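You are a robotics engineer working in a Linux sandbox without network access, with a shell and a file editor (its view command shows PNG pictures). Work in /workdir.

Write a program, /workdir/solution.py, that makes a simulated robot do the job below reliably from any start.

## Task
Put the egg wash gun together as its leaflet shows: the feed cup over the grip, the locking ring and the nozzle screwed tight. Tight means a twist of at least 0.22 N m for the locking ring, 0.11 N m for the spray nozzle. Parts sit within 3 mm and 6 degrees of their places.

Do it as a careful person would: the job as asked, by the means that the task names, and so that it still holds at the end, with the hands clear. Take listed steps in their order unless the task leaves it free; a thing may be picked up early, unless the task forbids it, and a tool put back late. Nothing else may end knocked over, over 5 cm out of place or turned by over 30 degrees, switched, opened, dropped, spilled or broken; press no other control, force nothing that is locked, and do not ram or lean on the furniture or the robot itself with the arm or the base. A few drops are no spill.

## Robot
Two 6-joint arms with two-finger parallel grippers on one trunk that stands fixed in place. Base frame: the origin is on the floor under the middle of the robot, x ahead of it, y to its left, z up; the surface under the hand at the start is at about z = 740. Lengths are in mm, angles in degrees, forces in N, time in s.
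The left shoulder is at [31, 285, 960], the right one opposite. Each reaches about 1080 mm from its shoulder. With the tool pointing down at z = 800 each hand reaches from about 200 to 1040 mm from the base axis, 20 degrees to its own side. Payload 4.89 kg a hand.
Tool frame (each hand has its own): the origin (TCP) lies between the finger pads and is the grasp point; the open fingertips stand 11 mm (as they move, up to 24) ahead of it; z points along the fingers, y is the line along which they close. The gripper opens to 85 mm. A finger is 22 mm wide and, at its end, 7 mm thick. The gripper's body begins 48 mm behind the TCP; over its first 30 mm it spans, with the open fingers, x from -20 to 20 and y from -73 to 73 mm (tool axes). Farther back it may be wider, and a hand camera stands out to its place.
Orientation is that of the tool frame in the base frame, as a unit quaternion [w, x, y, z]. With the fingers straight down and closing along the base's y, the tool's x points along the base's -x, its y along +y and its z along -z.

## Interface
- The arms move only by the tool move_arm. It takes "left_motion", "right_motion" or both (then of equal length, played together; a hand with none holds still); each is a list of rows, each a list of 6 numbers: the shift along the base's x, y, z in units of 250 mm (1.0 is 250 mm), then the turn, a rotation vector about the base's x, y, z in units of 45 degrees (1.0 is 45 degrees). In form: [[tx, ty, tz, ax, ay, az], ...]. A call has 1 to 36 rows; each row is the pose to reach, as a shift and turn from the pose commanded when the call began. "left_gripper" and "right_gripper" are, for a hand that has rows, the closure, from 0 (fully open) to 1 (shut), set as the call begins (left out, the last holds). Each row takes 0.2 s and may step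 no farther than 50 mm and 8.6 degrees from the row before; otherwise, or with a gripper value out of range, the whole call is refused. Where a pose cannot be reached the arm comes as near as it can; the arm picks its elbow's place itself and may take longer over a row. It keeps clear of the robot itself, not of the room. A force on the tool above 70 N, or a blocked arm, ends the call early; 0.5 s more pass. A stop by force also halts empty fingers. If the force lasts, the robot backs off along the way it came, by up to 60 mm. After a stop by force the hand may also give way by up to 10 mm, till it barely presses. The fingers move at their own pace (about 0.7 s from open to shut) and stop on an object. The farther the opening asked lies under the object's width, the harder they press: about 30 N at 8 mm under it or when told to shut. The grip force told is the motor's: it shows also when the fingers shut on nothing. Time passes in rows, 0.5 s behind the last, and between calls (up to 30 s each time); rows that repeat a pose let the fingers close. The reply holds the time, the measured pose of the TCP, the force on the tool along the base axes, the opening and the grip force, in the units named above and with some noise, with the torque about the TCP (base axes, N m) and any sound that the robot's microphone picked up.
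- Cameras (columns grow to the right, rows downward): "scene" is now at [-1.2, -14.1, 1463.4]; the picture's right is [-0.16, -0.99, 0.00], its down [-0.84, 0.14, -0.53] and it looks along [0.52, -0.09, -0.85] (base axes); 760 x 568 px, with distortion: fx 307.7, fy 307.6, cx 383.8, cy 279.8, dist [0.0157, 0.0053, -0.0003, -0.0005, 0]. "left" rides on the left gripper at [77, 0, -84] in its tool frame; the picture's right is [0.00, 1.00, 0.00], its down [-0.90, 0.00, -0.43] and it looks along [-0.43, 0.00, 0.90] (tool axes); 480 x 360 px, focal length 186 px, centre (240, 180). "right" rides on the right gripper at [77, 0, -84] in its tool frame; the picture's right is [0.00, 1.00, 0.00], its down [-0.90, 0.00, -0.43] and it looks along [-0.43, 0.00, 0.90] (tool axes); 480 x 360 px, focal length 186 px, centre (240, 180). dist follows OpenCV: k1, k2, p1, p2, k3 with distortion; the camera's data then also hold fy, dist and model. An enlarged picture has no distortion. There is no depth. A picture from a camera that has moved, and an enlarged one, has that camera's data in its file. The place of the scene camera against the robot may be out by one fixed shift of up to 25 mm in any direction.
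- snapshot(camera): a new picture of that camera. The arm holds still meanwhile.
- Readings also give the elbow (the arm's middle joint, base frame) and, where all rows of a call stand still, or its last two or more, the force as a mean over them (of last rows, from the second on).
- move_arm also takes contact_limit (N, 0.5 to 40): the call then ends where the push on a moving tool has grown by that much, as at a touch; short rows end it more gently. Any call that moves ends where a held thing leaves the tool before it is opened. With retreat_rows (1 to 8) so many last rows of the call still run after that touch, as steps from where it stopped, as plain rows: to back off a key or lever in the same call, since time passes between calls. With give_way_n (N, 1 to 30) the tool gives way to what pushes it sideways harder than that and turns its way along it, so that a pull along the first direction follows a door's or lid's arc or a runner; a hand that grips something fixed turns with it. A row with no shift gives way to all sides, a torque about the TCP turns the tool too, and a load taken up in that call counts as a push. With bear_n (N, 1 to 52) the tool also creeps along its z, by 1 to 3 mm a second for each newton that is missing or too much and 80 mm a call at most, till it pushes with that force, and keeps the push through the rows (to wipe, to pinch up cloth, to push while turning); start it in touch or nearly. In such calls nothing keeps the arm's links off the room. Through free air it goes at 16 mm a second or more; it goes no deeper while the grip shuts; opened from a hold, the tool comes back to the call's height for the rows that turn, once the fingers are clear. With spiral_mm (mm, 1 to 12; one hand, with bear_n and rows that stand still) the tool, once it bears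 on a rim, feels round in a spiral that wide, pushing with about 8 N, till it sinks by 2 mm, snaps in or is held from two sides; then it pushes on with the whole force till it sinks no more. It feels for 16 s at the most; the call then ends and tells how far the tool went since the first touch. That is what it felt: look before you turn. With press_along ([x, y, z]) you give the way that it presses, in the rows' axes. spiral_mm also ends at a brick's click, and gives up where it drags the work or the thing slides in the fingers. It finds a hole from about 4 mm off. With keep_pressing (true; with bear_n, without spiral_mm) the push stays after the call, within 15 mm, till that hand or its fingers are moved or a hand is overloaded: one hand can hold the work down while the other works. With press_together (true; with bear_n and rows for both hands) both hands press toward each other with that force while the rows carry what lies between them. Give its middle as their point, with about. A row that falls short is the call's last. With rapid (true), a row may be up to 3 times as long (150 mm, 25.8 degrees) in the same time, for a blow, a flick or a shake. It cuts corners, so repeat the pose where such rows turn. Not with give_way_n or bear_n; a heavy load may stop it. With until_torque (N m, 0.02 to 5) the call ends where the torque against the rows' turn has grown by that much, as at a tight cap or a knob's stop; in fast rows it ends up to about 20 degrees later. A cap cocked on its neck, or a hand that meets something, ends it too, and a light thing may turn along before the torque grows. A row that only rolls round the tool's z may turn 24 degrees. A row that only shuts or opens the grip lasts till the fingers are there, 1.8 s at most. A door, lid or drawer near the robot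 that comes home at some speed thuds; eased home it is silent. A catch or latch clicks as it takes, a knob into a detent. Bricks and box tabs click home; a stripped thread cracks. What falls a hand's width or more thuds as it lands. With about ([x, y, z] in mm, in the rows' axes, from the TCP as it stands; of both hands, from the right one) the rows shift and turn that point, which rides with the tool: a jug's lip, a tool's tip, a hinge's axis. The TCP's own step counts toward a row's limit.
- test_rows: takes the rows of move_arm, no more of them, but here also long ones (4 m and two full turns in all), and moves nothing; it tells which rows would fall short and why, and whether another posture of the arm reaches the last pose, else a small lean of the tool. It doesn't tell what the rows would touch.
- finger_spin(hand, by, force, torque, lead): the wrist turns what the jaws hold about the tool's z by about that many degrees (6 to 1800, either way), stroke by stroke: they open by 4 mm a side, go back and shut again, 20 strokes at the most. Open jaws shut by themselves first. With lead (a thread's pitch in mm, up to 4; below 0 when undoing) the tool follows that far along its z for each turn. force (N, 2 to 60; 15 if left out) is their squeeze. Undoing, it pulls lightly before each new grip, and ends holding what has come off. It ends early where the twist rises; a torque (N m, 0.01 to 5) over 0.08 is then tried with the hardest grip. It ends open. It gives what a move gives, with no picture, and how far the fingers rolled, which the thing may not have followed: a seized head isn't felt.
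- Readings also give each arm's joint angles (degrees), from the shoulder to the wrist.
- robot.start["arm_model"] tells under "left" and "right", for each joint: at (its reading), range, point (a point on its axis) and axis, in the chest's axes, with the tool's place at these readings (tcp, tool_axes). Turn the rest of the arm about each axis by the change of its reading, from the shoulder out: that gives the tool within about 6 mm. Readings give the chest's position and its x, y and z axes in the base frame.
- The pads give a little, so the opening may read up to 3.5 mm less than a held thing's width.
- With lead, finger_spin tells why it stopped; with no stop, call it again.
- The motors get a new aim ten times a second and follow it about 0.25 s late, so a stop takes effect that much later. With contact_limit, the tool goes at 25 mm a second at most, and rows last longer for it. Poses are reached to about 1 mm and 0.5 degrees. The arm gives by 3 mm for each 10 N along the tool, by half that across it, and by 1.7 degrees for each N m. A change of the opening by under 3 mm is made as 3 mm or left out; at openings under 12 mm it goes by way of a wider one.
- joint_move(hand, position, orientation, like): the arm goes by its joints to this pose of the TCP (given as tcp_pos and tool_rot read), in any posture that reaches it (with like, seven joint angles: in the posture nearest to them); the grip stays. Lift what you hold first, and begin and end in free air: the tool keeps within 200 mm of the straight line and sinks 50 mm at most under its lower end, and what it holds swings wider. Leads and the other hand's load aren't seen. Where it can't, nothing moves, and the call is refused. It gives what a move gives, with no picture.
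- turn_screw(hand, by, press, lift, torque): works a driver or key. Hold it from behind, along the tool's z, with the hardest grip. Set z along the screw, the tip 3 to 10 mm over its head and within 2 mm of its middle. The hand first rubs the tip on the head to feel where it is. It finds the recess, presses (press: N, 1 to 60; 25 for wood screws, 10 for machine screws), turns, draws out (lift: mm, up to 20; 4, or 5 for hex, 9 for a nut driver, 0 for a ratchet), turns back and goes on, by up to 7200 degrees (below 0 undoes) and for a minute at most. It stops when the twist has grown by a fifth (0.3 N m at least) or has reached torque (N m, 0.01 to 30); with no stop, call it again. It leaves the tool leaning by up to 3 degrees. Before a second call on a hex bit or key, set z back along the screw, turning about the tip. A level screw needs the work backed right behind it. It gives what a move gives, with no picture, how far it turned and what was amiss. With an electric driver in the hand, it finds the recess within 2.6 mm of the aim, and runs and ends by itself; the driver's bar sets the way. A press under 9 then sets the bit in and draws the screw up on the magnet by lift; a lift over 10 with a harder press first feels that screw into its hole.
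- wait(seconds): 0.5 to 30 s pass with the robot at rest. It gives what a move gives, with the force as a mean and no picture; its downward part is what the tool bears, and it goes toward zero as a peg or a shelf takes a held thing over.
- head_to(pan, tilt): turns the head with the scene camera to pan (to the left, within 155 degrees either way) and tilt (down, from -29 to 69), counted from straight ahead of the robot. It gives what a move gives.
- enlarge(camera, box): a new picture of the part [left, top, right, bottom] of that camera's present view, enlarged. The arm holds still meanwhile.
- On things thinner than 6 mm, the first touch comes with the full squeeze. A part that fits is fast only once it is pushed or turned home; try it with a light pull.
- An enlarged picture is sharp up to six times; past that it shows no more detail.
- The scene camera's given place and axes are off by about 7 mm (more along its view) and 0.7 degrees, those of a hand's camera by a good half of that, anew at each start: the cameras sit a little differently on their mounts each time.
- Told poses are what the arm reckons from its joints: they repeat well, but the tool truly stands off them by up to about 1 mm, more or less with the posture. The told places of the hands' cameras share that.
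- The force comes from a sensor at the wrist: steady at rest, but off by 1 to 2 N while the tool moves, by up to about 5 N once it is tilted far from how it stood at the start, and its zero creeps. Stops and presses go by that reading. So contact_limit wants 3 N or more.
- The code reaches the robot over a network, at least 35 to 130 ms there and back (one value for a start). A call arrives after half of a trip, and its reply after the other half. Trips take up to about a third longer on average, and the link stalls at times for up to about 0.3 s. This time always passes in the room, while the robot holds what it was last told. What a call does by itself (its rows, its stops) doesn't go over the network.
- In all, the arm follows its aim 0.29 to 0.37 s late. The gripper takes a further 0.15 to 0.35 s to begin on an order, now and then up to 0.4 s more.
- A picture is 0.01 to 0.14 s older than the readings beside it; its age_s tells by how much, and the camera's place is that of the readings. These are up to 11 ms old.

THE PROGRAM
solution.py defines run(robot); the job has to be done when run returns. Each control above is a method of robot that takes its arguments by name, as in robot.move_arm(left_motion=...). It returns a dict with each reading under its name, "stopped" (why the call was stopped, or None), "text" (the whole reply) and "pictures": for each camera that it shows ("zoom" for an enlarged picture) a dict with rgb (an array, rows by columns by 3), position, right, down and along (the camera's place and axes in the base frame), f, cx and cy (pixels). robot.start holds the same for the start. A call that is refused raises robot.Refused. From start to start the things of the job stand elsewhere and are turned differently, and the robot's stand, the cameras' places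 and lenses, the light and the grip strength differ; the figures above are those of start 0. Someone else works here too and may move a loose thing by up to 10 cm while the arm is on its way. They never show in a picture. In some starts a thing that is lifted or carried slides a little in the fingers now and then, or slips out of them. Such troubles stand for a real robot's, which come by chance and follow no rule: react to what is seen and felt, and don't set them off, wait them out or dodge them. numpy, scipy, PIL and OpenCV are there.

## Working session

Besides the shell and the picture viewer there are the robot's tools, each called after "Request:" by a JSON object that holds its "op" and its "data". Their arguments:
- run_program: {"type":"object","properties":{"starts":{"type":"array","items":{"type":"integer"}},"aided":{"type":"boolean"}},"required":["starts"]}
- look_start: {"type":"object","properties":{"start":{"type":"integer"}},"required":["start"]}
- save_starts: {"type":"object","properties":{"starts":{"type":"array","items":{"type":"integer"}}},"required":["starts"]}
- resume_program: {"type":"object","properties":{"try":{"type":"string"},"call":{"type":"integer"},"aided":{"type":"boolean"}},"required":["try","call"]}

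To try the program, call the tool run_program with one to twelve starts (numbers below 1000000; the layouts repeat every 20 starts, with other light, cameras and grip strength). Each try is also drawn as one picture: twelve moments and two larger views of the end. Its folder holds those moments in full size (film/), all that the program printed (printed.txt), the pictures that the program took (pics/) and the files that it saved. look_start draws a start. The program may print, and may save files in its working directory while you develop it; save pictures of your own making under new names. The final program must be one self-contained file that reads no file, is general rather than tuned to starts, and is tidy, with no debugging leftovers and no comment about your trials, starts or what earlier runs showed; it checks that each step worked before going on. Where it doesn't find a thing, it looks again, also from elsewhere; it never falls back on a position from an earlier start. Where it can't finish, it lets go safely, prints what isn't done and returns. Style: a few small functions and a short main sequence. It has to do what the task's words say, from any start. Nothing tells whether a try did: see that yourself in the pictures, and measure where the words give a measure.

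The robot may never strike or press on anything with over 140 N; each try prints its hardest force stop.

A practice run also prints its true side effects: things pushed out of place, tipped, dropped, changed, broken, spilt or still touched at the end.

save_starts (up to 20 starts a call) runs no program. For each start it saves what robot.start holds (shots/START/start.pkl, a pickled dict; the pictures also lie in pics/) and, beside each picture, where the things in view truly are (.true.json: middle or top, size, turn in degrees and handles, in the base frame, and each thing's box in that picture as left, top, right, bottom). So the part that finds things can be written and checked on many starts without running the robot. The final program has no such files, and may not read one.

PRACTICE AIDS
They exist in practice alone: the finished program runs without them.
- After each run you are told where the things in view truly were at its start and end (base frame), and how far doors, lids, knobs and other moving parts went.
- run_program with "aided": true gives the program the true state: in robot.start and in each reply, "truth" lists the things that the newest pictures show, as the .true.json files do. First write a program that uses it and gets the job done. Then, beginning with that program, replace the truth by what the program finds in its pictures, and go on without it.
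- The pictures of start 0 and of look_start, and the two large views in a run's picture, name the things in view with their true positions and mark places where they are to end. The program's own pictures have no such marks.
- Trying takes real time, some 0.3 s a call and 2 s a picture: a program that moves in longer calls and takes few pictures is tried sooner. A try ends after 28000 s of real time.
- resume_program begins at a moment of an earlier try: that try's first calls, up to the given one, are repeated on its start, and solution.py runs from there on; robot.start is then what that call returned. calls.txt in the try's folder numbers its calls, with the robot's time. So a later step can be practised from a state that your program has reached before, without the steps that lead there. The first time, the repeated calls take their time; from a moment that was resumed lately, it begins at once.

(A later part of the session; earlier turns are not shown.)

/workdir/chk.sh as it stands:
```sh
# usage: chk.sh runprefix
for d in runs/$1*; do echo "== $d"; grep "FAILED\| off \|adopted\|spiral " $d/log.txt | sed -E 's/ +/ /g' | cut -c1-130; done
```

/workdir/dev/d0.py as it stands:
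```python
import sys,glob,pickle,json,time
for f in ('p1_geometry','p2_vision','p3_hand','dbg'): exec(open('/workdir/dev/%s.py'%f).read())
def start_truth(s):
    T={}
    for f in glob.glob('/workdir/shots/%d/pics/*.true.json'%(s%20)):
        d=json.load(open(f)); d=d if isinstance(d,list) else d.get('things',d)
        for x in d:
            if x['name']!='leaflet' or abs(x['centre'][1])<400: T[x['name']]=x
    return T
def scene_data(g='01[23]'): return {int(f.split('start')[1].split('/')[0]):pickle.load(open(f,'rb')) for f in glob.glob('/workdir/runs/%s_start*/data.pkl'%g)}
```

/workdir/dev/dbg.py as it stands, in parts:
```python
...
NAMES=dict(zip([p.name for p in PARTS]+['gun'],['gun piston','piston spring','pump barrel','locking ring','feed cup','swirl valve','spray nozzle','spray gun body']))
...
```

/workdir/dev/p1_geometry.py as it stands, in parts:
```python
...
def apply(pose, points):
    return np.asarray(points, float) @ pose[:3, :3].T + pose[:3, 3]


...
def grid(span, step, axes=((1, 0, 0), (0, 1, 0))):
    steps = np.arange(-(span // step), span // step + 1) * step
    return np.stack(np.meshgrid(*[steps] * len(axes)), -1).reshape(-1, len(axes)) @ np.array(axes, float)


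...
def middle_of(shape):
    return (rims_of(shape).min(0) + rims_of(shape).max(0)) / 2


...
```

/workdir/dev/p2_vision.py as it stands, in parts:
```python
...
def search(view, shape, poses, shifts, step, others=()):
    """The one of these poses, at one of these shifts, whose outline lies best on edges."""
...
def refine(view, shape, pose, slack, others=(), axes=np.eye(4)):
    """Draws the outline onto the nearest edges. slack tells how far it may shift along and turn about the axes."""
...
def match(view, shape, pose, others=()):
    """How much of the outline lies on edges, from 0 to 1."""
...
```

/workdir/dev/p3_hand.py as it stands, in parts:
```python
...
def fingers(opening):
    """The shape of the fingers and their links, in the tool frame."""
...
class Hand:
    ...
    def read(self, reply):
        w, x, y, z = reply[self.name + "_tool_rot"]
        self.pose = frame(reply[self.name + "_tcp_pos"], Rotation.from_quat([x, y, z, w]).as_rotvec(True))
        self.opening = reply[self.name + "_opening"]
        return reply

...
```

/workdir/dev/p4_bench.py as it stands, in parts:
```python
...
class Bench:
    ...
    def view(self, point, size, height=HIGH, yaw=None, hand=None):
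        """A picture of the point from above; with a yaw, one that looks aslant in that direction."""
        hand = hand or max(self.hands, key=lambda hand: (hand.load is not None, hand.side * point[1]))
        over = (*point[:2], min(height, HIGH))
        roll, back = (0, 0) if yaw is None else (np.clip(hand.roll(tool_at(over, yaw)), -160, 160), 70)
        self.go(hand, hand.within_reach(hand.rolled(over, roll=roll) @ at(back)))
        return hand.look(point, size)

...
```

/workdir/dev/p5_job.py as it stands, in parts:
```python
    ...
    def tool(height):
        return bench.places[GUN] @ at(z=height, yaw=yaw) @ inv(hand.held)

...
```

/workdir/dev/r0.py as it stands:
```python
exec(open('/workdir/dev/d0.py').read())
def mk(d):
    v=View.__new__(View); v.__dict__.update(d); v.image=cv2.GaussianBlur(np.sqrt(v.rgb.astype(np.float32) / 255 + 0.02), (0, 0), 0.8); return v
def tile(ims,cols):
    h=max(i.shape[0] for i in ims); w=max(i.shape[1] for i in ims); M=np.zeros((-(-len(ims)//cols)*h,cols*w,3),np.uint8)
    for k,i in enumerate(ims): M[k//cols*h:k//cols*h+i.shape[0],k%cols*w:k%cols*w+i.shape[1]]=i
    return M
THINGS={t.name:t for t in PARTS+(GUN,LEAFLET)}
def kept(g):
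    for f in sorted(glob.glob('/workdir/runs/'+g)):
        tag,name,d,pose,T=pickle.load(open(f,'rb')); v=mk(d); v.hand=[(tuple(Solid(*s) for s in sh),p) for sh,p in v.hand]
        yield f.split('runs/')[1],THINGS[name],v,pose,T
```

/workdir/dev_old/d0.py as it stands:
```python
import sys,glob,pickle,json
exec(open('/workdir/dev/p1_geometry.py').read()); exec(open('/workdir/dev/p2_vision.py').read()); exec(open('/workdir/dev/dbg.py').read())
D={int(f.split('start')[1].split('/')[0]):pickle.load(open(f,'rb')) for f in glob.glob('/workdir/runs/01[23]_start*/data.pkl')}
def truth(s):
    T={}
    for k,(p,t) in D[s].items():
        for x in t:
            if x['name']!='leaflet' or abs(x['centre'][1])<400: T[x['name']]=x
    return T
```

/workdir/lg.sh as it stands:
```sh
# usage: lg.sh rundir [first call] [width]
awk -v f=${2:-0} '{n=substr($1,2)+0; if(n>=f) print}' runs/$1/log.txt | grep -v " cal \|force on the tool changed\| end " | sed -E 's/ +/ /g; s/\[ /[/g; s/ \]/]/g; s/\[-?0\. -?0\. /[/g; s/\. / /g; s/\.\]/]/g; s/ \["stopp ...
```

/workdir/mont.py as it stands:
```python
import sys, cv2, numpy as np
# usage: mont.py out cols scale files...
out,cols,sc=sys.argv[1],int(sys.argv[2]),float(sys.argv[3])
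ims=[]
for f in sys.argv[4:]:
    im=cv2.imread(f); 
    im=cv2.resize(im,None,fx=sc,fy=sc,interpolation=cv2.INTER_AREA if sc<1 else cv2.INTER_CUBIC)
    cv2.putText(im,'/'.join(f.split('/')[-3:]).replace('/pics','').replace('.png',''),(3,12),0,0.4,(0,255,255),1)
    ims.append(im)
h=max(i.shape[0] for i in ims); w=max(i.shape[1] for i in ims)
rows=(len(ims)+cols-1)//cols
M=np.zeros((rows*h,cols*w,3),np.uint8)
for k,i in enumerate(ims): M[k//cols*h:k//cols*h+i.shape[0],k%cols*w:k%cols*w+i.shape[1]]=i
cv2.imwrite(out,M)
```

Request:
{"op": "run_program", "data": {"starts": [61,22,23,24,25,26], "aided": true}}

```text
start 61: the program ran to its end; ended at 959 s after 366 calls; force stops 0; side effects: none; picture: runs/035_start61/film.png
truly, at the start (base frame, mm): spray gun body middle [521.0, -51.0, 786.0], turned 10.0 degrees; gun piston middle [354.0, 16.0, 766.0], turned -113.0 degrees; piston spring middle [613.0, 77.0, 750.0], turned 24.0 degrees; pump barrel middle [564.0, 165.0, 776.0], turned 26.0 degrees; feed cup middle [429.0, -250.0, 765.0], turned 10.0 degrees; swirl valve middle [378.0, 216.0, 748.0], turned -27.0 degrees; locking ring middle [413.0, 108.0, 751.0], turned -115.0 degrees; spray nozzle middle [533.0, 104.0, 754.0], turned 22.0 degrees; cube tin middle [615.0, -510.0, 767.0], turned -90.0 degrees; cube tin middle [715.0, -510.0, 767.0], turned -90.0 degrees; leaflet middle [788.0, -9.0, 873.0], turned -86.0 degrees; cube tin middle [615.0, -602.0, 767.0], turned -90.0 degrees; cube tin middle [715.0, -602.0, 767.0], turned -90.0 degrees
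truly, at the end (base frame, mm): spray gun body middle [521.0, -52.0, 786.0], turned 10.0 degrees; gun piston middle [462.0, -63.0, 832.0], turned -101.0 degrees; piston spring middle [461.0, -62.0, 821.0], turned 44.0 degrees; pump barrel middle [462.0, -63.0, 853.0], turned -49.0 degrees; feed cup middle [506.0, -54.0, 863.0], turned 11.0 degrees; swirl valve middle [462.0, -63.0, 893.0], turned -58.0 degrees; locking ring middle [462.0, -62.0, 830.0], turned -146.0 degrees; spray nozzle middle [462.0, -63.0, 896.0], turned -153.0 degrees; cube tin middle [615.0, -602.0, 767.0], turned -90.0 degrees

start 22: the program ran to its end; ended at 987 s after 354 calls; force stops 0; side effects: none; picture: runs/035_start22/film.png
truly, at the start (base frame, mm): spray gun body middle [620.0, -38.0, 786.0], turned -61.0 degrees; gun piston middle [725.0, -99.0, 766.0], turned -100.0 degrees; piston spring middle [493.0, -165.0, 750.0], turned -62.0 degrees; pump barrel middle [582.0, 146.0, 776.0], turned 70.0 degrees; feed cup middle [684.0, -242.0, 765.0], turned 96.0 degrees; swirl valve middle [541.0, -181.0, 748.0], turned -82.0 degrees; locking ring middle [472.0, -58.0, 751.0], turned -146.0 degrees; spray nozzle middle [673.0, 180.0, 754.0], turned 160.0 degrees; cube tin middle [715.0, -610.0, 767.0], turned -90.0 degrees; leaflet middle [888.0, 3.0, 873.0], turned -96.0 degrees; cube tin middle [815.0, -610.0, 767.0], turned -90.0 degrees; cube tin middle [715.0, -702.0, 767.0], turned -90.0 degrees; cube tin middle [815.0, -702.0, 767.0], turned -90.0 degrees
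truly, at the end (base frame, mm): spray gun body middle [618.0, -38.0, 786.0], turned -63.0 degrees; gun piston middle [591.0, 16.0, 832.0], turned -83.0 degrees; piston spring middle [592.0, 16.0, 821.0], turned -41.0 degrees; pump barrel middle [591.0, 15.0, 853.0], turned 57.0 degrees; feed cup middle [611.0, -24.0, 863.0], turned -63.0 degrees; swirl valve middle [591.0, 16.0, 893.0], turned -70.0 degrees; locking ring middle [591.0, 15.0, 830.0], turned -164.0 degrees; spray nozzle middle [591.0, 15.0, 896.0], turned 32.0 degrees

start 23: the program ran to its end; ended at 2534 s after 963 calls; force stops 0; side effects: none; picture: runs/035_start23/film.png
truly, at the start (base frame, mm): spray gun body middle [577.0, -196.0, 786.0], turned 152.0 degrees; gun piston middle [606.0, 102.0, 766.0], turned 6.0 degrees; piston spring middle [625.0, 167.0, 750.0], turned -180.0 degrees; pump barrel middle [640.0, -19.0, 776.0], turned -37.0 degrees; feed cup middle [398.0, -183.0, 765.0], turned -63.0 degrees; swirl valve middle [571.0, 133.0, 748.0], turned -91.0 degrees; locking ring middle [501.0, 24.0, 751.0], turned -29.0 degrees; spray nozzle middle [381.0, -334.0, 754.0], turned 85.0 degrees; cube tin middle [665.0, -610.0, 767.0], turned -90.0 degrees; cube tin middle [765.0, -610.0, 767.0], turned -90.0 degrees; leaflet middle [823.0, -156.0, 873.0], turned -84.0 degrees; cube tin middle [665.0, -702.0, 767.0], turned -90.0 degrees; cube tin middle [765.0, -702.0, 767.0], turned -90.0 degrees
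truly, at the end (base frame, mm): spray gun body middle [577.0, -196.0, 786.0], turned 152.0 degrees; gun piston middle [630.0, -225.0, 832.0], turned 38.0 degrees; piston spring middle [629.0, -226.0, 821.0], turned 140.0 degrees; pump barrel middle [688.0, -4.0, 760.0], turned -92.0 degrees; feed cup middle [398.0, -183.0, 765.0], turned -63.0 degrees; swirl valve middle [571.0, 133.0, 748.0], turned -91.0 degrees; locking ring middle [501.0, 24.0, 751.0], turned -29.0 degrees; spray nozzle middle [381.0, -334.0, 754.0], turned 85.0 degrees
Not done (the pump barrel was not found): pump barrel, locking ring, feed cup, swirl valve, spray nozzle

start 24: the program ran to its end; ended at 914 s after 350 calls; force stops 0; side effects: none; picture: runs/035_start24/film.png
truly, at the start (base frame, mm): spray gun body middle [509.0, 61.0, 786.0], turned 86.0 degrees; gun piston middle [436.0, 22.0, 766.0], turned -30.0 degrees; piston spring middle [442.0, -44.0, 750.0], turned -173.0 degrees; pump barrel middle [395.0, 152.0, 776.0], turned -59.0 degrees; feed cup middle [463.0, -160.0, 765.0], turned -7.0 degrees; swirl valve middle [304.0, 50.0, 748.0], turned -100.0 degrees; locking ring middle [586.0, 257.0, 751.0], turned -31.0 degrees; spray nozzle middle [609.0, 174.0, 754.0], turned 17.0 degrees; leaflet middle [791.0, 23.0, 873.0], turned -96.0 degrees
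truly, at the end (base frame, mm): spray gun body middle [508.0, 62.0, 786.0], turned 85.0 degrees; gun piston middle [502.0, 3.0, 832.0], turned -47.0 degrees; piston spring middle [502.0, 3.0, 821.0], turned 179.0 degrees; pump barrel middle [503.0, 3.0, 853.0], turned -35.0 degrees; feed cup middle [507.0, 47.0, 863.0], turned 85.0 degrees; swirl valve middle [454.0, 12.0, 748.0], turned -105.0 degrees; locking ring middle [502.0, 3.0, 830.0], turned -49.0 degrees; spray nozzle middle [609.0, 174.0, 754.0], turned 17.0 degrees; frozen plain dough roll middle [595.0, -725.0, 764.0], turned -90.0 degrees; cube tin middle [615.0, -602.0, 767.0], turned -90.0 degrees
Not done (no hand can take the swirl valve): swirl valve, spray nozzle

start 25: the program ran to its end; ended at 1202 s after 419 calls; force stops 0; side effects: none; picture: runs/035_start25/film.png
truly, at the start (base frame, mm): spray gun body middle [688.0, -20.0, 786.0], turned -50.0 degrees; gun piston middle [537.0, -19.0, 766.0], turned 180.0 degrees; piston spring middle [432.0, -16.0, 750.0], turned 115.0 degrees; pump barrel middle [515.0, 34.0, 776.0], turned -179.0 degrees; feed cup middle [592.0, -148.0, 765.0], turned 22.0 degrees; swirl valve middle [458.0, 275.0, 748.0], turned 127.0 degrees; locking ring middle [415.0, 100.0, 751.0], turned 104.0 degrees; spray nozzle middle [475.0, 235.0, 754.0], turned 51.0 degrees; leaflet middle [713.0, 263.0, 873.0], turned -39.0 degrees
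truly, at the end (base frame, mm): spray gun body middle [690.0, -17.0, 786.0], turned -47.0 degrees; gun piston middle [650.0, 28.0, 832.0], turned 167.0 degrees; piston spring middle [651.0, 28.0, 821.0], turned 103.0 degrees; pump barrel middle [650.0, 28.0, 853.0], turned -167.0 degrees; feed cup middle [680.0, -5.0, 863.0], turned -47.0 degrees; swirl valve middle [650.0, 27.0, 893.0], turned 155.0 degrees; locking ring middle [650.0, 27.0, 830.0], turned 101.0 degrees; spray nozzle middle [650.0, 28.0, 896.0], turned 165.0 degrees

start 26: the program ran to its end; ended at 2117 s after 790 calls; force stops 0; side effects: none; picture: runs/035_start26/film.png
truly, at the start (base frame, mm): spray gun body middle [421.0, 9.0, 786.0], turned 121.0 degrees; gun piston middle [269.0, -67.0, 766.0], turned 163.0 degrees; piston spring middle [304.0, 9.0, 750.0], turned -32.0 degrees; pump barrel middle [478.0, 222.0, 776.0], turned -142.0 degrees; feed cup middle [405.0, -314.0, 765.0], turned 82.0 degrees; swirl valve middle [312.0, 157.0, 748.0], turned 94.0 degrees; locking ring middle [549.0, 112.0, 751.0], turned -104.0 degrees; spray nozzle middle [513.0, -222.0, 754.0], turned -123.0 degrees; leaflet middle [750.0, 8.0, 873.0], turned -103.0 degrees; cube tin middle [565.0, -560.0, 767.0], turned -90.0 degrees
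truly, at the end (base frame, mm): spray gun body middle [421.0, 9.0, 786.0], turned 121.0 degrees; gun piston middle [440.0, -48.0, 858.0], turned 145.0 degrees; piston spring middle [304.0, 9.0, 750.0], turned -32.0 degrees; pump barrel middle [478.0, 222.0, 776.0], turned -142.0 degrees; feed cup middle [405.0, -314.0, 765.0], turned 82.0 degrees; swirl valve middle [312.0, 157.0, 748.0], turned 94.0 degrees; locking ring middle [549.0, 112.0, 751.0], turned -104.0 degrees; spray nozzle middle [513.0, -222.0, 754.0], turned -123.0 degrees; cube tin middle [565.0, -652.0, 767.0], turned -90.0 degrees; cube tin middle [565.0, -560.0, 767.0], turned -90.0 degrees; frozen plain dough roll middle [545.0, -775.0, 764.0], turned -90.0 degrees
Not done (the piston was not found): piston, spring, pump barrel, locking ring, feed cup, swirl valve, spray nozzle
```

```bash
cd /workdir; sh chk.sh 035; sh lg.sh 035_start23 150 190 | grep -v "candidate" | head -40
```

```text
== runs/035_start22
#182 off left [591.6 15.6 889.3] [ 50.34 172.58 0.36] [591.2 15.8 896.7] [ 48.88 172.88 0.72] roll -5.69 3
#182 spiral 6.90 [0.1, 0.5, -1.5] [592.51 15.41 823.4 ] [ 0.05 -0.24 -2.29] T:[591. 15. 825.] [ 0. 0. 57.] t1
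#233 adopted
#236 FAILED the feed cup did not come up with the fingers
#261 adopted
#299 adopted
#302 FAILED the spray nozzle did not come up with the fingers
== runs/035_start23
#135 spiral -0.49 [-0.5, -0.1, 1.4] [ 629.63 -224.89 805.71] [-0.63 0.66 32.1 ] T:[ 630. -224. 806.] [ 0. 0. 38.] t1
#171 adopted
#172 FAILED stopped in row 6 (right hand): the held thing left the tool; the commanded pose is now the measured one
#330 FAILED the pump barrel was not found
#481 FAILED the pump barrel was not found
#630 FAILED the pump barrel was not found
#793 FAILED the pump barrel was not found
#962 FAILED the pump barrel was not found
== runs/035_start24
#177 spiral 12.80 [-1.3, -1.2, 5.8] [505.87 1.62 829.3 ] [-0.36 -0.02 26.81] T:[505. 2. 830.] [ 0. 0. -33.] t0
#236 spiral 1.09 [1.8, 1.7, 2.5] [502.29 1.33 840.09] [-2.62 2.45 84.02] T:[502.33 2.54 834. ] [ 0. 0. 84.] t4
#255 FAILED stopped in row 10 (left hand): the held thing left the tool; the commanded pose is now the measured one
#324 FAILED no hand can take the swirl valve
#330 FAILED no hand can take the swirl valve
#336 FAILED no hand can take the swirl valve
#342 FAILED no hand can take the swirl valve
#348 FAILED no hand can take the swirl valve
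== runs/035_start25
#132 adopted
#139 off left [636.7 29.6 888.3] [ 27.72 176.69 -0.18] [636.32 29.76 881.6 ] [ 27.61 176.78 -0.3 ] roll 5.27 4
#141 spiral 37.30 [0.9, 3.7, 8.6] [652.58 23.41 843.5 ] [-0.04 -0.47 41.91] T:[639. 28. 832.] [ -0. -0. -138.] t1
#143 off left [640.8 25.4 886.8] [ 29.5 176.29 -0.36] [638.4 27.3 886.9] [ 28.18 176.04 -0.18] roll 5.03 3
#143 spiral 37.05 [1.7, 2.8, 6.9] [654.32 20.98 843.25] [-0.12 -0.16 41.1 ] T:[641. 25. 832.] [ -0. -0. -138.] t1
#145 spiral 36.14 [-1.7, 1.1, 8.3] [653.99 23.53 842.34] [ 0.21 0.2 42.5 ] T:[640. 28. 832.] [ -0. -0. -136.] t1
#147 off left [641.2 27.9 932.6] [ 28.06 176.41 0. ] [640.7 27.5 936. ] [ 27.42 177.09 -0.18] roll 5.45 14
#153 off left [636.7 30.8 886.3] [ 36.49 175.09 -0.18] [636.42 31.13 881.6 ] [ 36.38 175.2 -0.39] roll -0.58 4
#155 spiral 36.19 [2.0, 2.0, 6.5] [651.82 23.8 842.39] [ 0.14 -0.05 35.75] T:[639. 29. 832.] [ -0. -0. -142.] t1
#157 spiral 35.97 [3.0, 1.7, 7.1] [653.98 21.88 842.17] [ 0.44 -0.22 35.87] T:[641. 27. 832.] [ -0. -0. -142.] t1
#159 off left [643.2 24.4 885.5] [ 37.38 174.9 0. ] [640.7 27.1 885.8] [ 37.21 174.94 -0.18] roll -0.92 3
#159 spiral 35.71 [1.1, 2.4, 8.6] [656.24 19.01 841.91] [ 0.18 -0.2 35.98] T:[643. 24. 832.] [ -0. -0. -141.] t1
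#161 off left [641.8 24.2 931.7] [ 36.49 175.09 0. ] [643.2 24.4 935.5] [ 37.38 174.9 0. ] roll -0.87 14
#161 FAILED the piston did not go onto the gun
#192 spiral -0.30 [-1.6, -0.1, 0.9] [648.65 25.83 805.9 ] [ -0.05 -0.77 -19.37] T:[649. 26. 806.] [ 0. 0. 164.] t1
#207 FAILED the fingers did not close on the spring
#297 spiral -0.09 [0.7, 0.7, 1.3] [648.53 26.54 816.41] [ 0.79 0.79 69.82] T:[649. 26. 817.] [ -0. -0. -170.] t0
#356 off right [690.8 -23.8 873.3] [ -70.46 -163.76 -1.07] [690.1 -25. 891.4] [ -77.34 -162.03 -0.18] roll -72.60 3
#356 spiral 1.34 [1.1, 7.4, 8.9] [644.89 24.64 840.34] [ 0.87 1.8 -46.81] T:[645.51 24.69 837. ] [ 0. 0. -47.] t3
#359 off right [689.1 -25.6 938.6] [ -69.41 -164.34 0.54] [691.8 -23.3 943.2] [ -70.66 -163.8 -1.25] roll -67.89 8
== runs/035_start26
#128 adopted
#135 off right [441.4 -49.2 888.6] [ 52.55 -172.04 0.72] [440.86 -49.71 881.41] [ 52.11 -172.2 0.46] roll 3.95 4
#137 off right [444.5 -49. 860.9] [ 51.11 -171.99 0.54] [441.5 -49.6 860.9] [ 52.58 -172.15 0.9 ] roll 4.14 3
#137 spiral 11.19 [-1.7, 2.1, 7.2] [455.17 -42.18 817.39] [ -0.23 0.42 -12.08] T:[443. -50. 832.] [ 0. 0. 151.] t1
#139 spiral 11.30 [-0.9, 2.7, 6.6] [457.97 -43.04 817.5 ] [ 0.16 0.09 -12.19] T:[445. -51. 832.] [ 0. 0. 150.] t0
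#141 spiral 11.23 [-2.4, 1.1, 7.1] [460.07 -43.53 817.43] [ -0.25 0.17 -12.19] T:[447. -51. 832.] [ 0. 0. 150.] t1
#143 off right [449.2 -50.5 907.6] [ 52.48 -171.82 0.72] [449.2 -50.3 910.9] [ 51.01 -172.26 0.72] roll 3.74 14
#147 adopted
#160 FAILED the piston does not sit on the gun
#286 FAILED the piston was not found
#400 FAILED the piston was not found
#523 FAILED the piston was not found
#655 FAILED the piston was not found
#789 FAILED the piston was not found
== runs/035_start61
#174 adopted
#178 spiral -0.40 [-0.9, -1.7, 0.8] [463.89 -62.59 816.1 ] [ -0.02 -1.41 -49.64] T:[463. -62. 817.] [ 0. 0. -49.] t1
#188 FAILED the pump barrel does not sit on the gun
#245 FAILED the pump barrel was not found
#152 gun 0.60 [629.3 -225.9] [151.8] T:[629.9 -224.1] [152] t0
#154 load spring 0.68 14.4 [1.3 0.13 -1.7] x0.3 t-0.6 exp [628.7 -227.5 892.8] [-0.3 -0.03 -28.4] T:[630 -226 893] [151] t0
#157 down stopped in row 11 (right hand): the force on the tool change -1.5 T:[629 -226 824] [151] t0
#158 load spring 0.56 14.4 [1.3 0.12 -1.7] x0.2 t-0.2 exp [628.1 -227.1 824.6] [-0.27 -0.04 -28.4] T:[629 -226 824] [151] t0
#162 gun 0.57 [629.3 -225.9] [151.4] T:[629.9 -224.1] [152] t0
#162 sits spring 0.45 -2.7 [629.3 -225.9 807.8] [151.4] T:[629 -226 811] [140] t0
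#162 pick pump barrel 51.3 right tilt 0 roll 29 camera z -0.0 put roll -4
#166 hover pump barrel 0.65 [639.4 -20.2] [22.6] T:[640 -19] [-37] t0
#169 gripped 17.9 34.1 [-0.13 0.13 0.34]
#171 load pump barrel 0.47 17.9 [1.0 1.5 -0.09] x1.6 t-0.2 exp [637.8 -21.2 750.9] [0 0.14 22.5] T:[640 -19 751] [-37] t0
#171 adopted
#172 move_arm stopped in row 6 (right hand): the held thing left the tool; the commanded pose is now the measured one ['stopped in row 6 (right hand): the held thing left the tool; the comma
#172 FAILED stopped in row 6 (right hand): the held thing left the tool; the commanded pose is now the measured one
#175 confirm gun 0.55 [629.0 -225.9] [151.9] T:[629.9 -224.1] [152] t0
#177 gun 0.59 [629.1 -225.8] [151.5] T:[629.9 -224.1] [152] t0
#177 sits pump barrel 0.26 -8.0 [629.1 -225.8 808.5] [151.0] T:[688 -4 732] [-92] t78
#179 gun 0.57 [629.6 -225.8] [152.2] T:[629.9 -224.1] [152] t0
#179 sits pump barrel 0.20 -1.2 [629.7 -225.8 815.2] [153.7] T:[688 -4 732] [-92] t78
#182 gun 0.56 [629.1 -226.2] [152.2] T:[629.9 -224.1] [152] t0
#182 sits pump barrel 0.19 9.2 [629.1 -226.2 825.7] [151.3] T:[688 -4 732] [-92] t78
#222 confirm pump barrel 0.21 [665.0 1.3] [24.1] T:[688 -4 732] [-92] t78
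#228 confirm pump barrel 0.37 [709.8 -2.1 760.1] [137.5 0.91 -115.3] T:[688 -4 732] [-92] t78
#231 confirm pump barrel 0.25 [707.0 -1.9 760.1] [-136.6 2.9 114.6] T:[688 -4 732] [-92] t78
#235 confirm pump barrel 0.28 [646.2 -6.8 760.1] [-2.9 99.9 2.4] T:[688 -4 732] [-92] t78
#238 confirm pump barrel 0.21 [663 -6.2] [50.2] T:[688 -4 732] [-92] t78
#241 confirm pump barrel 0.36 [709.9 -5.9 760.1] [-136.1 4.0 114.2] T:[688 -4 732] [-92] t78
#244 confirm pump barrel 0.28 [707.2 -6.9 760.1] [-136.4 3.4 114.4] T:[688 -4 732] [-92] t78
#248 confirm pump barrel 0.31 [649.5 -6.1 760.1] [0.75 100 -0.63] T:[688 -4 732] [-92] t78
#253 confirm pump barrel 0.28 [262.0 297.7 760.1] [137.6 0.58 -115.5] T:[688 -4 732] [-92] t78
#256 confirm pump barrel 0.30 [333.1 46.6 760.1] [-137.1 1.8 115.0] T:[688 -4 732] [-92] t78
#260 confirm pump barrel 0.19 [339.6 49.8 760.1] [-136.3 3.6 114.4] T:[688 -4 732] [-92] t78
#264 confirm pump barrel 0.19 [261.7 40.0 760.1] [-0.95 100 0.8] T:[688 -4 732] [-92] t78
#267 confirm pump barrel 0.31 [224.5 166.1 760.1] [-76.6 76.5 64.3] T:[688 -4 732] [-92] t78
#270 confirm pump barrel 0.19 [208.7 152.7 760.1] [-71.5 79.7 60.0] T:[688 -4 732] [-92] t78
#274 confirm pump barrel 0.27 [217.2 231.7 760.1] [81.5 73.1 -68.4] T:[688 -4 732] [-92] t78
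#277 confirm pump barrel 0.12 [299.4 9.5] [-6.1] T:[688 -4 732] [-92] t78
#279 confirm pump barrel 0.23 [793.3 33.4 760.1] [-135.3 5.8 113.6] T:[688 -4 732] [-92] t78
#285 confirm pump barrel 0.26 [254 -149.1 760.1] [137.8 0.16 -115.6] T:[688 -4 732] [-92] t78
#291 confirm pump barrel 0.28 [335.5 78.4 760.1] [-137.8 0.01 115.7] T:[688 -4 732] [-92] t78
#296 confirm pump barrel 0.29 [346.6 -464.9 760.1] [136.6 2.8 -114.7] T:[688 -4 732] [-92] t78
```

```bash
cd /workdir; sh lg.sh 035_start25 120 190 | head -8;  sh lg.sh 035_start26 115 190 | head -12; python3 mont.py m.png 4 0.75 runs/035_start25/o132* runs/035_start25/o137* runs/035_start26/o128* runs/035_start26/o133* runs/035_start23/o171* runs/035_start23/o228* runs/035_start23/o231* runs/035_start23/o235*
```

```text
#121 gripped 8.0 41.8 [-0.13 0.17 0.01]
#123 load piston 0.67 8.0 [-0.57 0.77 0.19] x0.8 t-0.6 exp [537.7 -19.0 752.6] [0.04 0.06 0.11] T:[537 -19 752] [180] t0
#126 gun 0.62 [649.6 25.6] [-50.6] T:[649.4 25.9] [-50] t0
#128 load piston 0.70 8.0 [-0.79 0.17 -0.03] x0.7 t-0.5 exp [649.8 25.5 867.7] [-0.07 0.27 39.4] T:[649 25 867] [-141] t0
#132 load piston 0.51 8.0 [12.8 -4.5 12.5] x18.4 t0.7 exp [650.0 25.6 807.3] [-0.09 -0.04 39.5] T:[649 26 806] [-141] t0
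#132 adopted
#135 gun 0.58 [649.7 25.6] [-50.6] T:[649.4 25.9] [-50] t0
#137 load piston 0.53 8.0 [0.4 -0.13 -0.56] x0.0 t0.1 exp [650.1 25.8 868.1] [0.15 0.01 42.3] T:[637 30 854] [-138] t1
#117 gripped 8.1 37.1 [-0.77 -0.29 0.71]
#119 load piston 0.61 8.1 [-0.93 -0.78 0.52] x0.8 t-0.0 exp [270.5 -65.8 751.7] [-0.11 0.03 0.09] T:[269 -67 752] [163] t0
#122 gun 0.53 [451.8 -42.7] [120.5] T:[451.9 -42.4] [121] t0
#124 load piston 0.63 8.1 [-0.92 -0.45 0.22] x0.8 t0.1 exp [452.2 -42.0 867.6] [-0.21 0.13 -14.6] T:[451 -43 868] [149] t0
#128 load piston 0.48 8.1 [10.5 6.4 13.6] x17.9 t-0.2 exp [452.8 -41.6 805.9] [-0.18 0.1 -14.1] T:[451 -43 806] [149] t0
#128 adopted
#131 gun 0.51 [451.8 -42.6] [120.4] T:[451.9 -42.4] [121] t0
#133 load piston 0.49 8.1 [-0.51 -0.3 0.39] x0.3 t-0.3 exp [452.9 -42.1 866.5] [-0.25 0.01 -11.1] T:[441 -50 853] [152] t1
#135 off right [441.4 -49.2 888.6] [52.5 -172.0 0.72] [440.8 -49.7 881.4] [52.1 -172.2 0.46] roll 3.9 4
#137 move_arm None ['the right tool went since the first touch: [2.8, 0.6, -0.1]']
#137 off right [444.5 -49 860.9] [51.1 -171.9 0.54] [441.5 -49.6 860.9] [52.5 -172.1 0.9] roll 4.1 3
#137 spiral 11.1 [-1.7, 2.1, 7.2] [455.1 -42.1 817.3] [-0.23 0.42 -12.0] T:[443 -50 832] [151] t1
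```

View /workdir/m.png

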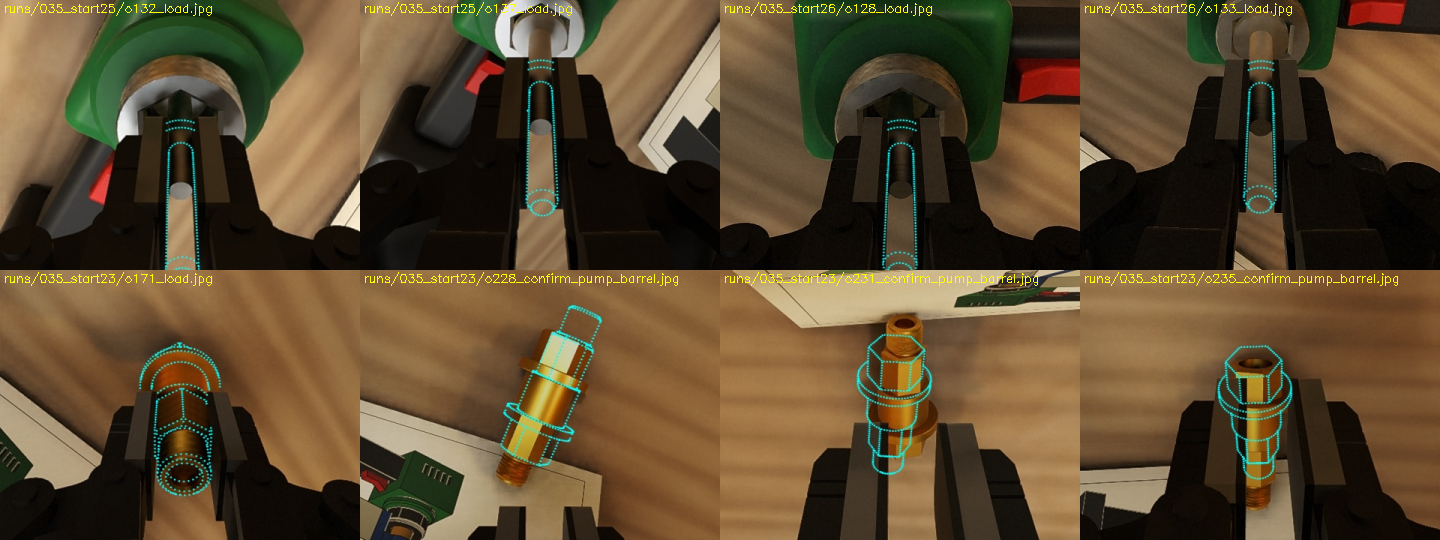

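```bash
cd /workdir; sh lg.sh 035_start22 228 190 | grep -v " gun 0\|confirm gun" | sed -n '1,12p;19,32p'; echo; sh lg.sh 035_start24 246 190 | grep -v candidate | head -24
```

```text
#228 hover feed cup 0.65 [689.7 -286.6] [96.1] T:[688.6 -286.4] [96] t0
#231 gripped 48.8 22.0 [0.31 0.94 0.37]
#233 load feed cup 0.47 49.2 [0.6 0.2 -11.0] x1.1 t0.5 exp [690.8 -286.3 751.7] [0.12 0.04 96.1] T:[690.4 -286.3 741] [97] t0
#233 adopted
#236 FAILED the feed cup did not come up with the fingers
#242 confirm feed cup 0.64 [690.7 -286.6] [96.9] T:[689.6 -287.4] [96] t0
#242 pick feed cup 42.7 right tilt 0 roll 91 camera z -0.0 put roll -85
#246 hover feed cup 0.65 [691.3 -287.0] [96.8] T:[689.6 -287.4] [96] t0
#249 gripped 48.8 17.2 [-0.15 0.23 -0.23]
#251 load feed cup 0.60 48.8 [0.33 0.26 -0.78] x0.4 t0.2 exp [692.6 -287.2 751.5] [0.16 0.05 96.9] T:[691.4 -287.3 751] [97] t0
#257 load feed cup 0.64 48.8 [-0.25 -0.24 -0.64] x0.4 t0.4 exp [591.6 15.1 924.2] [0.12 0.09 -62.9] T:[590.7 14.8 924] [-63] t0
#260 down stopped in row 15 (right hand): the force on the tool change -1.9 T:[591.7 14.8 835] [-63] t3
#277 load swirl valve 0.64 12.9 [0.42 -0.14 -1.2] x0.4 t-0.6 exp [542.3 -179.9 753.0] [0.18 0.08 0.04] T:[542 -181 752] [-82] t0
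#282 load swirl valve 0.67 12.9 [0.26 0.05 -0.97] x0.4 t-0.6 exp [591.5 15.8 924.9] [0.05 0.39 12.2] T:[591 15 924] [-70] t0
#286 load swirl valve 0.61 12.9 [0.2 0.11 -0.73] x0.4 t-0.6 exp [591.4 16.0 885.0] [0.31 -0.06 12.2] T:[591 15 884] [-70] t0
#290 sits swirl valve 0.68 -0.43 [591.8 16.1 883.8] [-63.2] T:[591 15 884] [-70] t0
#290 pick spray nozzle 49.5 left tilt 30 roll -10 camera z -0.5 put roll 66
#294 hover spray nozzle 0.57 [689.8 174.6 753.8] [-115.9 21.3 115.9] T:[689.9 173.8 754] [-116.4 20.5 116.4] t90
#297 gripped 28.1 18.1 [0.01 -0.12 -0.32]
#299 load spray nozzle 0.46 27.8 [1.6 -0.77 -9.8] x8.4 t-2.3 exp [690.0 174.8 766.4] [-115.6 21.2 115.9] T:[681.8 196.0 756] [83.0 59.2 -83.0] t90
#299 adopted
#302 FAILED the spray nozzle did not come up with the fingers
#314 confirm spray nozzle 0.52 [690.3 165.6 753.8] [-115.3 22.2 115.3] T:[679.4 187.8 754] [84.4 58.0 -84.4] t90
#318 confirm spray nozzle 0.59 [690.4 166.2 753.8] [-116.1 20.9 116.1] T:[679.4 187.8 754] [84.4 58.0 -84.4] t90
#322 confirm spray nozzle 0.34 [668.8 174.1 753.8] [17.0 88.8 -17.0] T:[679.4 187.8 754] [84.4 58.0 -84.4] t90
#322 pick spray nozzle 45.4 left tilt 30 roll -11 camera z -0.5 put roll 67

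#248 hover swirl valve 0.84 [304.6 50.0] [0] T:[304 50] [-100] t0
#251 gripped 12.8 31.5 [-0.03 -0.42 -0.12]
#253 load swirl valve 0.64 12.8 [0.29 -0.1 -1.7] x0.7 t-0.6 exp [304.4 49.4 752.6] [0.02 -0.07 0] T:[304 50 752] [-101] t0
#255 move_arm stopped in row 10 (left hand): the held thing left the tool; the commanded pose is now the measured one ['heard: thud', 'stopped in row 10 (left hand): the held thing left the 
#255 FAILED stopped in row 10 (left hand): the held thing left the tool; the commanded pose is now the measured one
#258 confirm gun 0.54 [503.3 2.8] [84.9] T:[502.7 2.2] [85] t0
#260 gun 0.49 [503.0 2.5] [83.0] T:[502.7 2.2] [85] t0
#260 sits swirl valve 0.55 -4.9 [503.0 2.4 879.3] [83.0] T:[454 12] [-105] t180
#262 gun 0.60 [502.8 2.2] [85.6] T:[502.7 2.2] [85] t0
#262 sits swirl valve 0.57 -4.7 [503 2.2 879.5] [85.6] T:[454 12] [-105] t180
#265 gun 0.50 [503.1 2.6] [85.3] T:[502.7 2.2] [85] t0
#265 sits swirl valve 0.49 -4.3 [503.2 2.4 879.9] [85.3] T:[454 12] [-105] t180
#304 confirm swirl valve 0.34 [448.9 20.7 746.4] [41.9 82.7 -41.9] T:[454 12] [-105] t180
#307 confirm swirl valve 0.27 [448.7 19.2 746.4] [41.8 82.7 -41.8] T:[454 12] [-105] t180
#311 confirm swirl valve 0.33 [454.3 -2.0 746.4] [-86.8 55.9 86.8] T:[454 12] [-105] t180
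#315 confirm swirl valve 0.35 [462.0 19.3 746.4] [102.0 40.3 -102.0] T:[454 12] [-105] t180
#317 confirm swirl valve 0 [462.0 19.3 746.4] [102.0 40.3 -102.0] T:[454 12] [-105] t180
#321 confirm swirl valve 0.24 [462.7 -4.7 746.4] [-29.0 86.5 29.0] T:[454 12] [-105] t180
#324 confirm swirl valve 0.75 [453.7 12.5] [0] T:[454 12] [-105] t180
#324 FAILED no hand can take the swirl valve
#327 confirm gun 0.53 [503.0 2.9] [84.9] T:[502.7 2.2] [85] t0
#330 confirm swirl valve 0.74 [454.0 12.5] [0] T:[454 12] [-105] t180
#330 FAILED no hand can take the swirl valve
#333 confirm gun 0.53 [503.0 3.0] [84.7] T:[502.7 2.2] [85] t0
```

```bash
cd /workdir; sh lg.sh 035_start61 165 190 | grep -v candidate | awk '/confirm pump/{c++; if(c>3 && c<16) next} {print}' | head -30; echo; sh lg.sh 035_start25 196 190 | head -9;  sh lg.sh 035_start25 350 190 | head -12
```

```text
#167 gripped 17.9 33.0 [0.13 0.05 0.94]
#169 load pump barrel 0.61 17.9 [-0.22 -0.32 -0.46] x0.6 t-0.1 exp [563.0 166.4 752.5] [0.03 0.02 25.9] T:[563 165 751] [26] t0
#172 gun 0.60 [462.2 -61.3] [10.3] T:[461.9 -61.4] [10] t0
#174 load pump barrel 0.53 17.9 [-0.56 0.17 -3.7] x2.2 t0.1 exp [462.5 -61.6 894.8] [-0.02 -0.1 -49.9] T:[462 -62 890] [-50] t0
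#174 adopted
#178 move_arm stopped in row 3 (left hand): it sank and bears again, or is held from two sides; the commanded pose is now the measured one ['the left tool went since the first touch: [-0.3, 
#178 spiral -0.40 [-0.9, -1.7, 0.8] [463.8 -62.5 816.1] [-0.02 -1.4 -49.6] T:[463 -62 817] [-49] t1
#179 load pump barrel 0.61 17.9 [-0.45 0.15 0.34] x0.3 t2.3 exp [464.3 -62.4 817.1] [-0.02 -1.3 -49.6] T:[463 -62 817] [-49] t1
#183 gun 0.56 [460.0 -60.7] [10.0] T:[461.9 -61.4] [10] t0
#183 sits pump barrel 0.57 10.8 [460.3 -60.5 827.3] [9.1] T:[463 -62 817] [-49] t0
#185 gun 0.54 [460.1 -62.5] [10.0] T:[461.9 -61.4] [10] t0
#185 sits pump barrel 0.56 9.7 [460.4 -62.7 826.2] [10.2] T:[463 -62 817] [-49] t0
#188 gun 0.52 [464.9 -59.9] [9.7] T:[461.9 -61.4] [10] t0
#188 sits pump barrel 0.58 11.5 [464.7 -59.9 828.0] [10.8] T:[463 -62 817] [-49] t0
#188 FAILED the pump barrel does not sit on the gun
#194 confirm gun 0.56 [463.1 -61.7] [10.0] T:[461.9 -61.4] [10] t0
#196 confirm pump barrel 0.37 [459.3 -65 828.0] [6.2] T:[463 -62 817] [-49] t0
#236 confirm pump barrel 0.29 [339.2 334.4 760.1] [-136.6 2.8 114.6] T:[463 -62 817] [-49] t0
#239 confirm pump barrel 0.15 [273.3 331.7] [17.9] T:[463 -62 817] [-49] t0
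#245 FAILED the pump barrel was not found
#251 confirm gun 0.54 [463.4 -61.6] [10.2] T:[461.9 -61.4] [10] t0
#255 gun 0.56 [462.5 -61.2] [10.8] T:[461.9 -61.4] [10] t0
#255 sits pump barrel 0.74 0.82 [462.6 -61.4 817.3] [10.4] T:[463 -62 817] [-49] t0
#255 pick locking ring 49.4 right tilt 0 roll 1 camera z -0.0 put roll -2
#262 hover locking ring 0.69 [414.2 108.1] [0] T:[413 108] [-115] t0
#265 gripped 49.7 42.3 [-0.5 0.2 -0.29]
#267 load locking ring 0.54 49.7 [-0.27 -0.22 -0.63] x0.7 t-0.3 exp [415.0 107.9 751.8] [0 0.02 0.05] T:[414 108 752] [-115] t0
#270 gun 0.56 [462.8 -62.5] [10.5] T:[461.9 -61.4] [10] t0
#272 load locking ring 0.55 49.1 [-0.39 -0.16 0.32] x0.2 t-0.7 exp [464.4 -62.6 923.9] [-0.06 0.08 -19.5] T:[463 -63 924] [-133] t1
#275 down stopped in row 16 (right hand): the force on the tool change -1.1 T:[462 -62 826] [-133] t0

#197 gun 0.61 [649.7 24.6] [-50.0] T:[649.4 25.9] [-50] t0
#197 sits piston 0.67 0.50 [649.6 24.7 806.7] [-50.0] T:[649 26 806] [164] t0
#197 pick spring 35.8 right tilt 0 roll -3 camera z -0.0 put roll -2
#201 hover spring 0.75 [431.9 -17.4] [0] T:[432 -16] [115] t0
#204 gripped 10.8 0.20 [0.19 -0.53 -0.48]
#207 FAILED the fingers did not close on the spring
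#210 confirm gun 0.59 [649.9 24.6] [-50.4] T:[649.4 25.9] [-50] t0
#213 confirm spring 0.09 [423.7 -6.4] [0] T:[370 -27] [113] t0
#249 candidate spring 0.63
#350 gun 0.54 [649.2 25.2] [-51.2] T:[649.0 26.2] [-52] t0
#352 load feed cup 0.58 48.8 [-0.38 0.35 -0.66] x0.6 t0.3 exp [649.9 24.5 923.6] [-0.18 -0.08 -51.3] T:[648.8 25.7 923] [-51] t0
#355 down stopped in row 11 (right hand): the force on the tool change 17.8 T:[648.8 25.7 856] [-51] t1
#356 move_arm None ['the right tool went since the first touch: [0.6, 0.8, -1.1]']
#356 off right [690.8 -23.8 873.3] [-70.4 -163.7 -1.0] [690.1 -25 891.4] [-77.3 -162.0 -0.18] roll -72.6 3
#356 spiral 1.3 [1.1, 7.4, 8.9] [644.8 24.6 840.3] [0.87 1.8 -46.8] T:[645.5 24.6 837] [-47] t3
#357 load feed cup 0.58 48.8 [-0.22 0.24 -0.13] x0.3 t0.7 exp [645.3 23.6 840.8] [0.91 1.9 -46.7] T:[645.5 23.6 837] [-47] t3
#359 off right [689.1 -25.6 938.6] [-69.4 -164.3 0.54] [691.8 -23.3 943.2] [-70.6 -163.8 -1.2] roll -67.8 8
#361 gun 0.55 [649.8 25.6] [-47.8] T:[649.0 26.8] [-47] t0
#361 sits feed cup 0.59 -2.9 [649.8 26.2 836.5] [-48.1] T:[648.5 27.6 835] [-47] t3
#363 gun 0.51 [650 26.1] [-47.3] T:[649.0 26.8] [-47] t0
#363 sits feed cup 0.58 0.64 [649.9 26.1 840.1] [-47.8] T:[648.5 27.6 835] [-47] t3
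```

```bash
cd /workdir/dev; grep -h -o "barrel.*T:.* t[0-9]*$" ../runs/0[23]*/log.txt | awk '{print $NF}' | sort | uniq -c | sort -k1 -n -r | head; cat > r13.py <<'E'
exec(open('/workdir/dev/r0.py').read())
def centre(T,thing):
    t=T[NAMES[thing.name]]; return np.array(t['centre'],float)
def variant(view,shape,expected,fat,gun=()):
    op=2*abs(view.hand[0][0][0].y)-7
    hidden=[(fingers(op)+tuple(s._replace(half_width=s.half_width+fat) for s in fingers(op)[::4]),view.tool)]
    starts = expected, search(view, shape, [expected], grid(13, 1, view.tool[:3, (0, 2)].T), 1, hidden)
    poses = [refine(view, shape, start, (2, 1, 2, 0, 3, 0), hidden, view.tool) for start in starts]
    return [(match(view, shape, pose, hidden),pose) for pose in poses]
rows=[]
for f,thing,v,exp,T in kept('03[15]*/k*_load.pkl'):
    if NAMES[thing.name] not in T: continue
    m=middle_of(thing.shape); c=centre(T,thing)
    r=[f,thing.name,c-apply(exp,m)]
    for fat in (0,1.2):
        r.append([(s,apply(p,m)-c) for s,p in variant(v,thing.shape,exp,fat)])
    rows.append(r)
pickle.dump(rows,open('r13.pkl','wb'))
for r in rows:
    d=norm(r[2])
    if d>3.5 or any(norm(x[1][1])>4 and x[1][0]>x[0][0] for x in r[3:]) or any(x[0][0]<0.4 for x in r[3:]):
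        print(r[0][:16],r[1][:10],'true %.1f'%d,' | '.join(' '.join('%.2f e%.1f'%(s,norm(e)) for s,e in x) for x in r[3:]))
print(len(rows))
E
time python3 r13.py
```

```text
    164 t78
     80 t0
      5 t1
      1 t2
031_start60/k142 spring true 2.2 0.61 e2.2 0.67 e7.4 | 0.53 e2.6 0.64 e12.5
031_start60/k226 feed cup true 5.3 0.33 e5.2 0.59 e1.6 | 0.33 e5.2 0.59 e1.6
031_start60/k254 swirl valv true 0.9 0.56 e0.9 0.55 e4.6 | 0.57 e0.8 0.58 e4.9
031_start61/k158 piston true 2.5 0.40 e2.4 0.40 e10.2 | 0.41 e2.5 0.41 e6.4
031_start61/k174 spring true 1.4 0.63 e0.7 0.73 e0.6 | 0.57 e0.9 0.67 e8.7
031_start61/k183 spring true 1.3 0.54 e0.7 0.55 e2.8 | 0.43 e1.1 0.47 e8.2
031_start69/k129 piston true 2.1 0.45 e1.4 0.46 e4.1 | 0.41 e0.9 0.47 e0.8
031_start69/k142 spring true 1.5 0.54 e1.1 0.73 e2.1 | 0.47 e1.5 0.70 e6.7
031_start69/k147 spring true 1.5 0.61 e1.5 0.74 e1.3 | 0.53 e1.3 0.71 e9.5
031_start69/k151 spring true 1.5 0.51 e1.5 0.53 e17.9 | 0.38 e1.5 0.52 e7.9
035_start22/k135 piston true 2.6 0.51 e2.3 0.52 e20.0 | 0.43 e1.7 0.43 e2.1
035_start22/k148 spring true 3.0 0.59 e3.0 0.68 e7.2 | 0.51 e3.2 0.67 e10.2
035_start22/k153 spring true 3.0 0.61 e3.1 0.58 e6.7 | 0.55 e3.0 0.64 e8.4
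035_start22/k233 feed cup true 10.9 0.30 e11.5 0.57 e2.2 | 0.30 e11.5 0.57 e2.2
035_start22/k299 spray nozz true 11.2 0.31 e11.4 0.56 e1.9 | 0.26 e11.8 0.54 e2.3
035_start23/k136 piston true 2.0 0.40 e1.9 0.39 e2.4 | 0.40 e1.9 0.41 e2.0
035_start24/k126 piston true 0.9 0.41 e0.6 0.42 e9.7 | 0.42 e0.5 0.41 e4.4
035_start25/k132 piston true 1.9 0.44 e1.6 0.61 e20.3 | 0.36 e1.6 0.39 e6.0
035_start25/k137 piston true 19.2 0.53 e19.1 0.52 e24.3 | 0.11 e19.3 0.17 e31.9
035_start25/k146 piston true 19.0 0.54 e18.8 0.53 e22.8 | 0.10 e19.2 0.53 e2.8
035_start25/k151 piston true 18.4 0.54 e18.2 0.53 e23.6 | 0.10 e18.8 0.53 e2.8
035_start25/k160 piston true 18.1 0.52 e18.2 0.53 e22.4 | 0.08 e17.9 0.62 e0.6
035_start25/k193 piston true 1.5 0.42 e1.6 0.49 e5.1 | 0.38 e1.5 0.43 e6.4
035_start26/k128 piston true 2.5 0.47 e1.9 0.58 e19.5 | 0.41 e2.4 0.40 e1.0
035_start26/k133 piston true 19.2 0.49 e19.0 0.52 e21.3 | 0.10 e19.0 0.64 e0.5
035_start26/k142 piston true 21.7 0.43 e20.6 0.50 e26.6 | 0.28 e21.7 0.48 e5.6
035_start26/k147 piston true 21.5 0.45 e19.9 0.59 e28.0 | 0.28 e21.5 0.49 e4.1
035_start26/k151 piston true 28.2 0.55 e27.1 0.53 e28.9 | 0.38 e28.2 0.43 e13.7
035_start61/k129 piston true 1.8 0.39 e3.1 0.41 e2.7 | 0.37 e1.7 0.36 e5.9
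035_start61/k145 spring true 0.8 0.63 e0.6 0.65 e7.2 | 0.57 e0.4 0.69 e8.2
035_start61/k154 spring true 1.6 0.55 e1.6 0.59 e1.0 | 0.43 e1.6 0.45 e8.0
035_start61/k174 pump barre true 4.0 0.41 e3.9 0.63 e0.6 | 0.39 e3.7 0.64 e0.6
163
real	0m34.739s
user	0m33.820s
sys	0m1.413s
```

```bash
cd /workdir; python3 mont.py m.png 3 1 runs/035_start61/o183* runs/035_start61/o255_sits* runs/035_start24/o324* runs/035_start24/o311* runs/035_start24/o260_sits*
```

```text
(no output)
```

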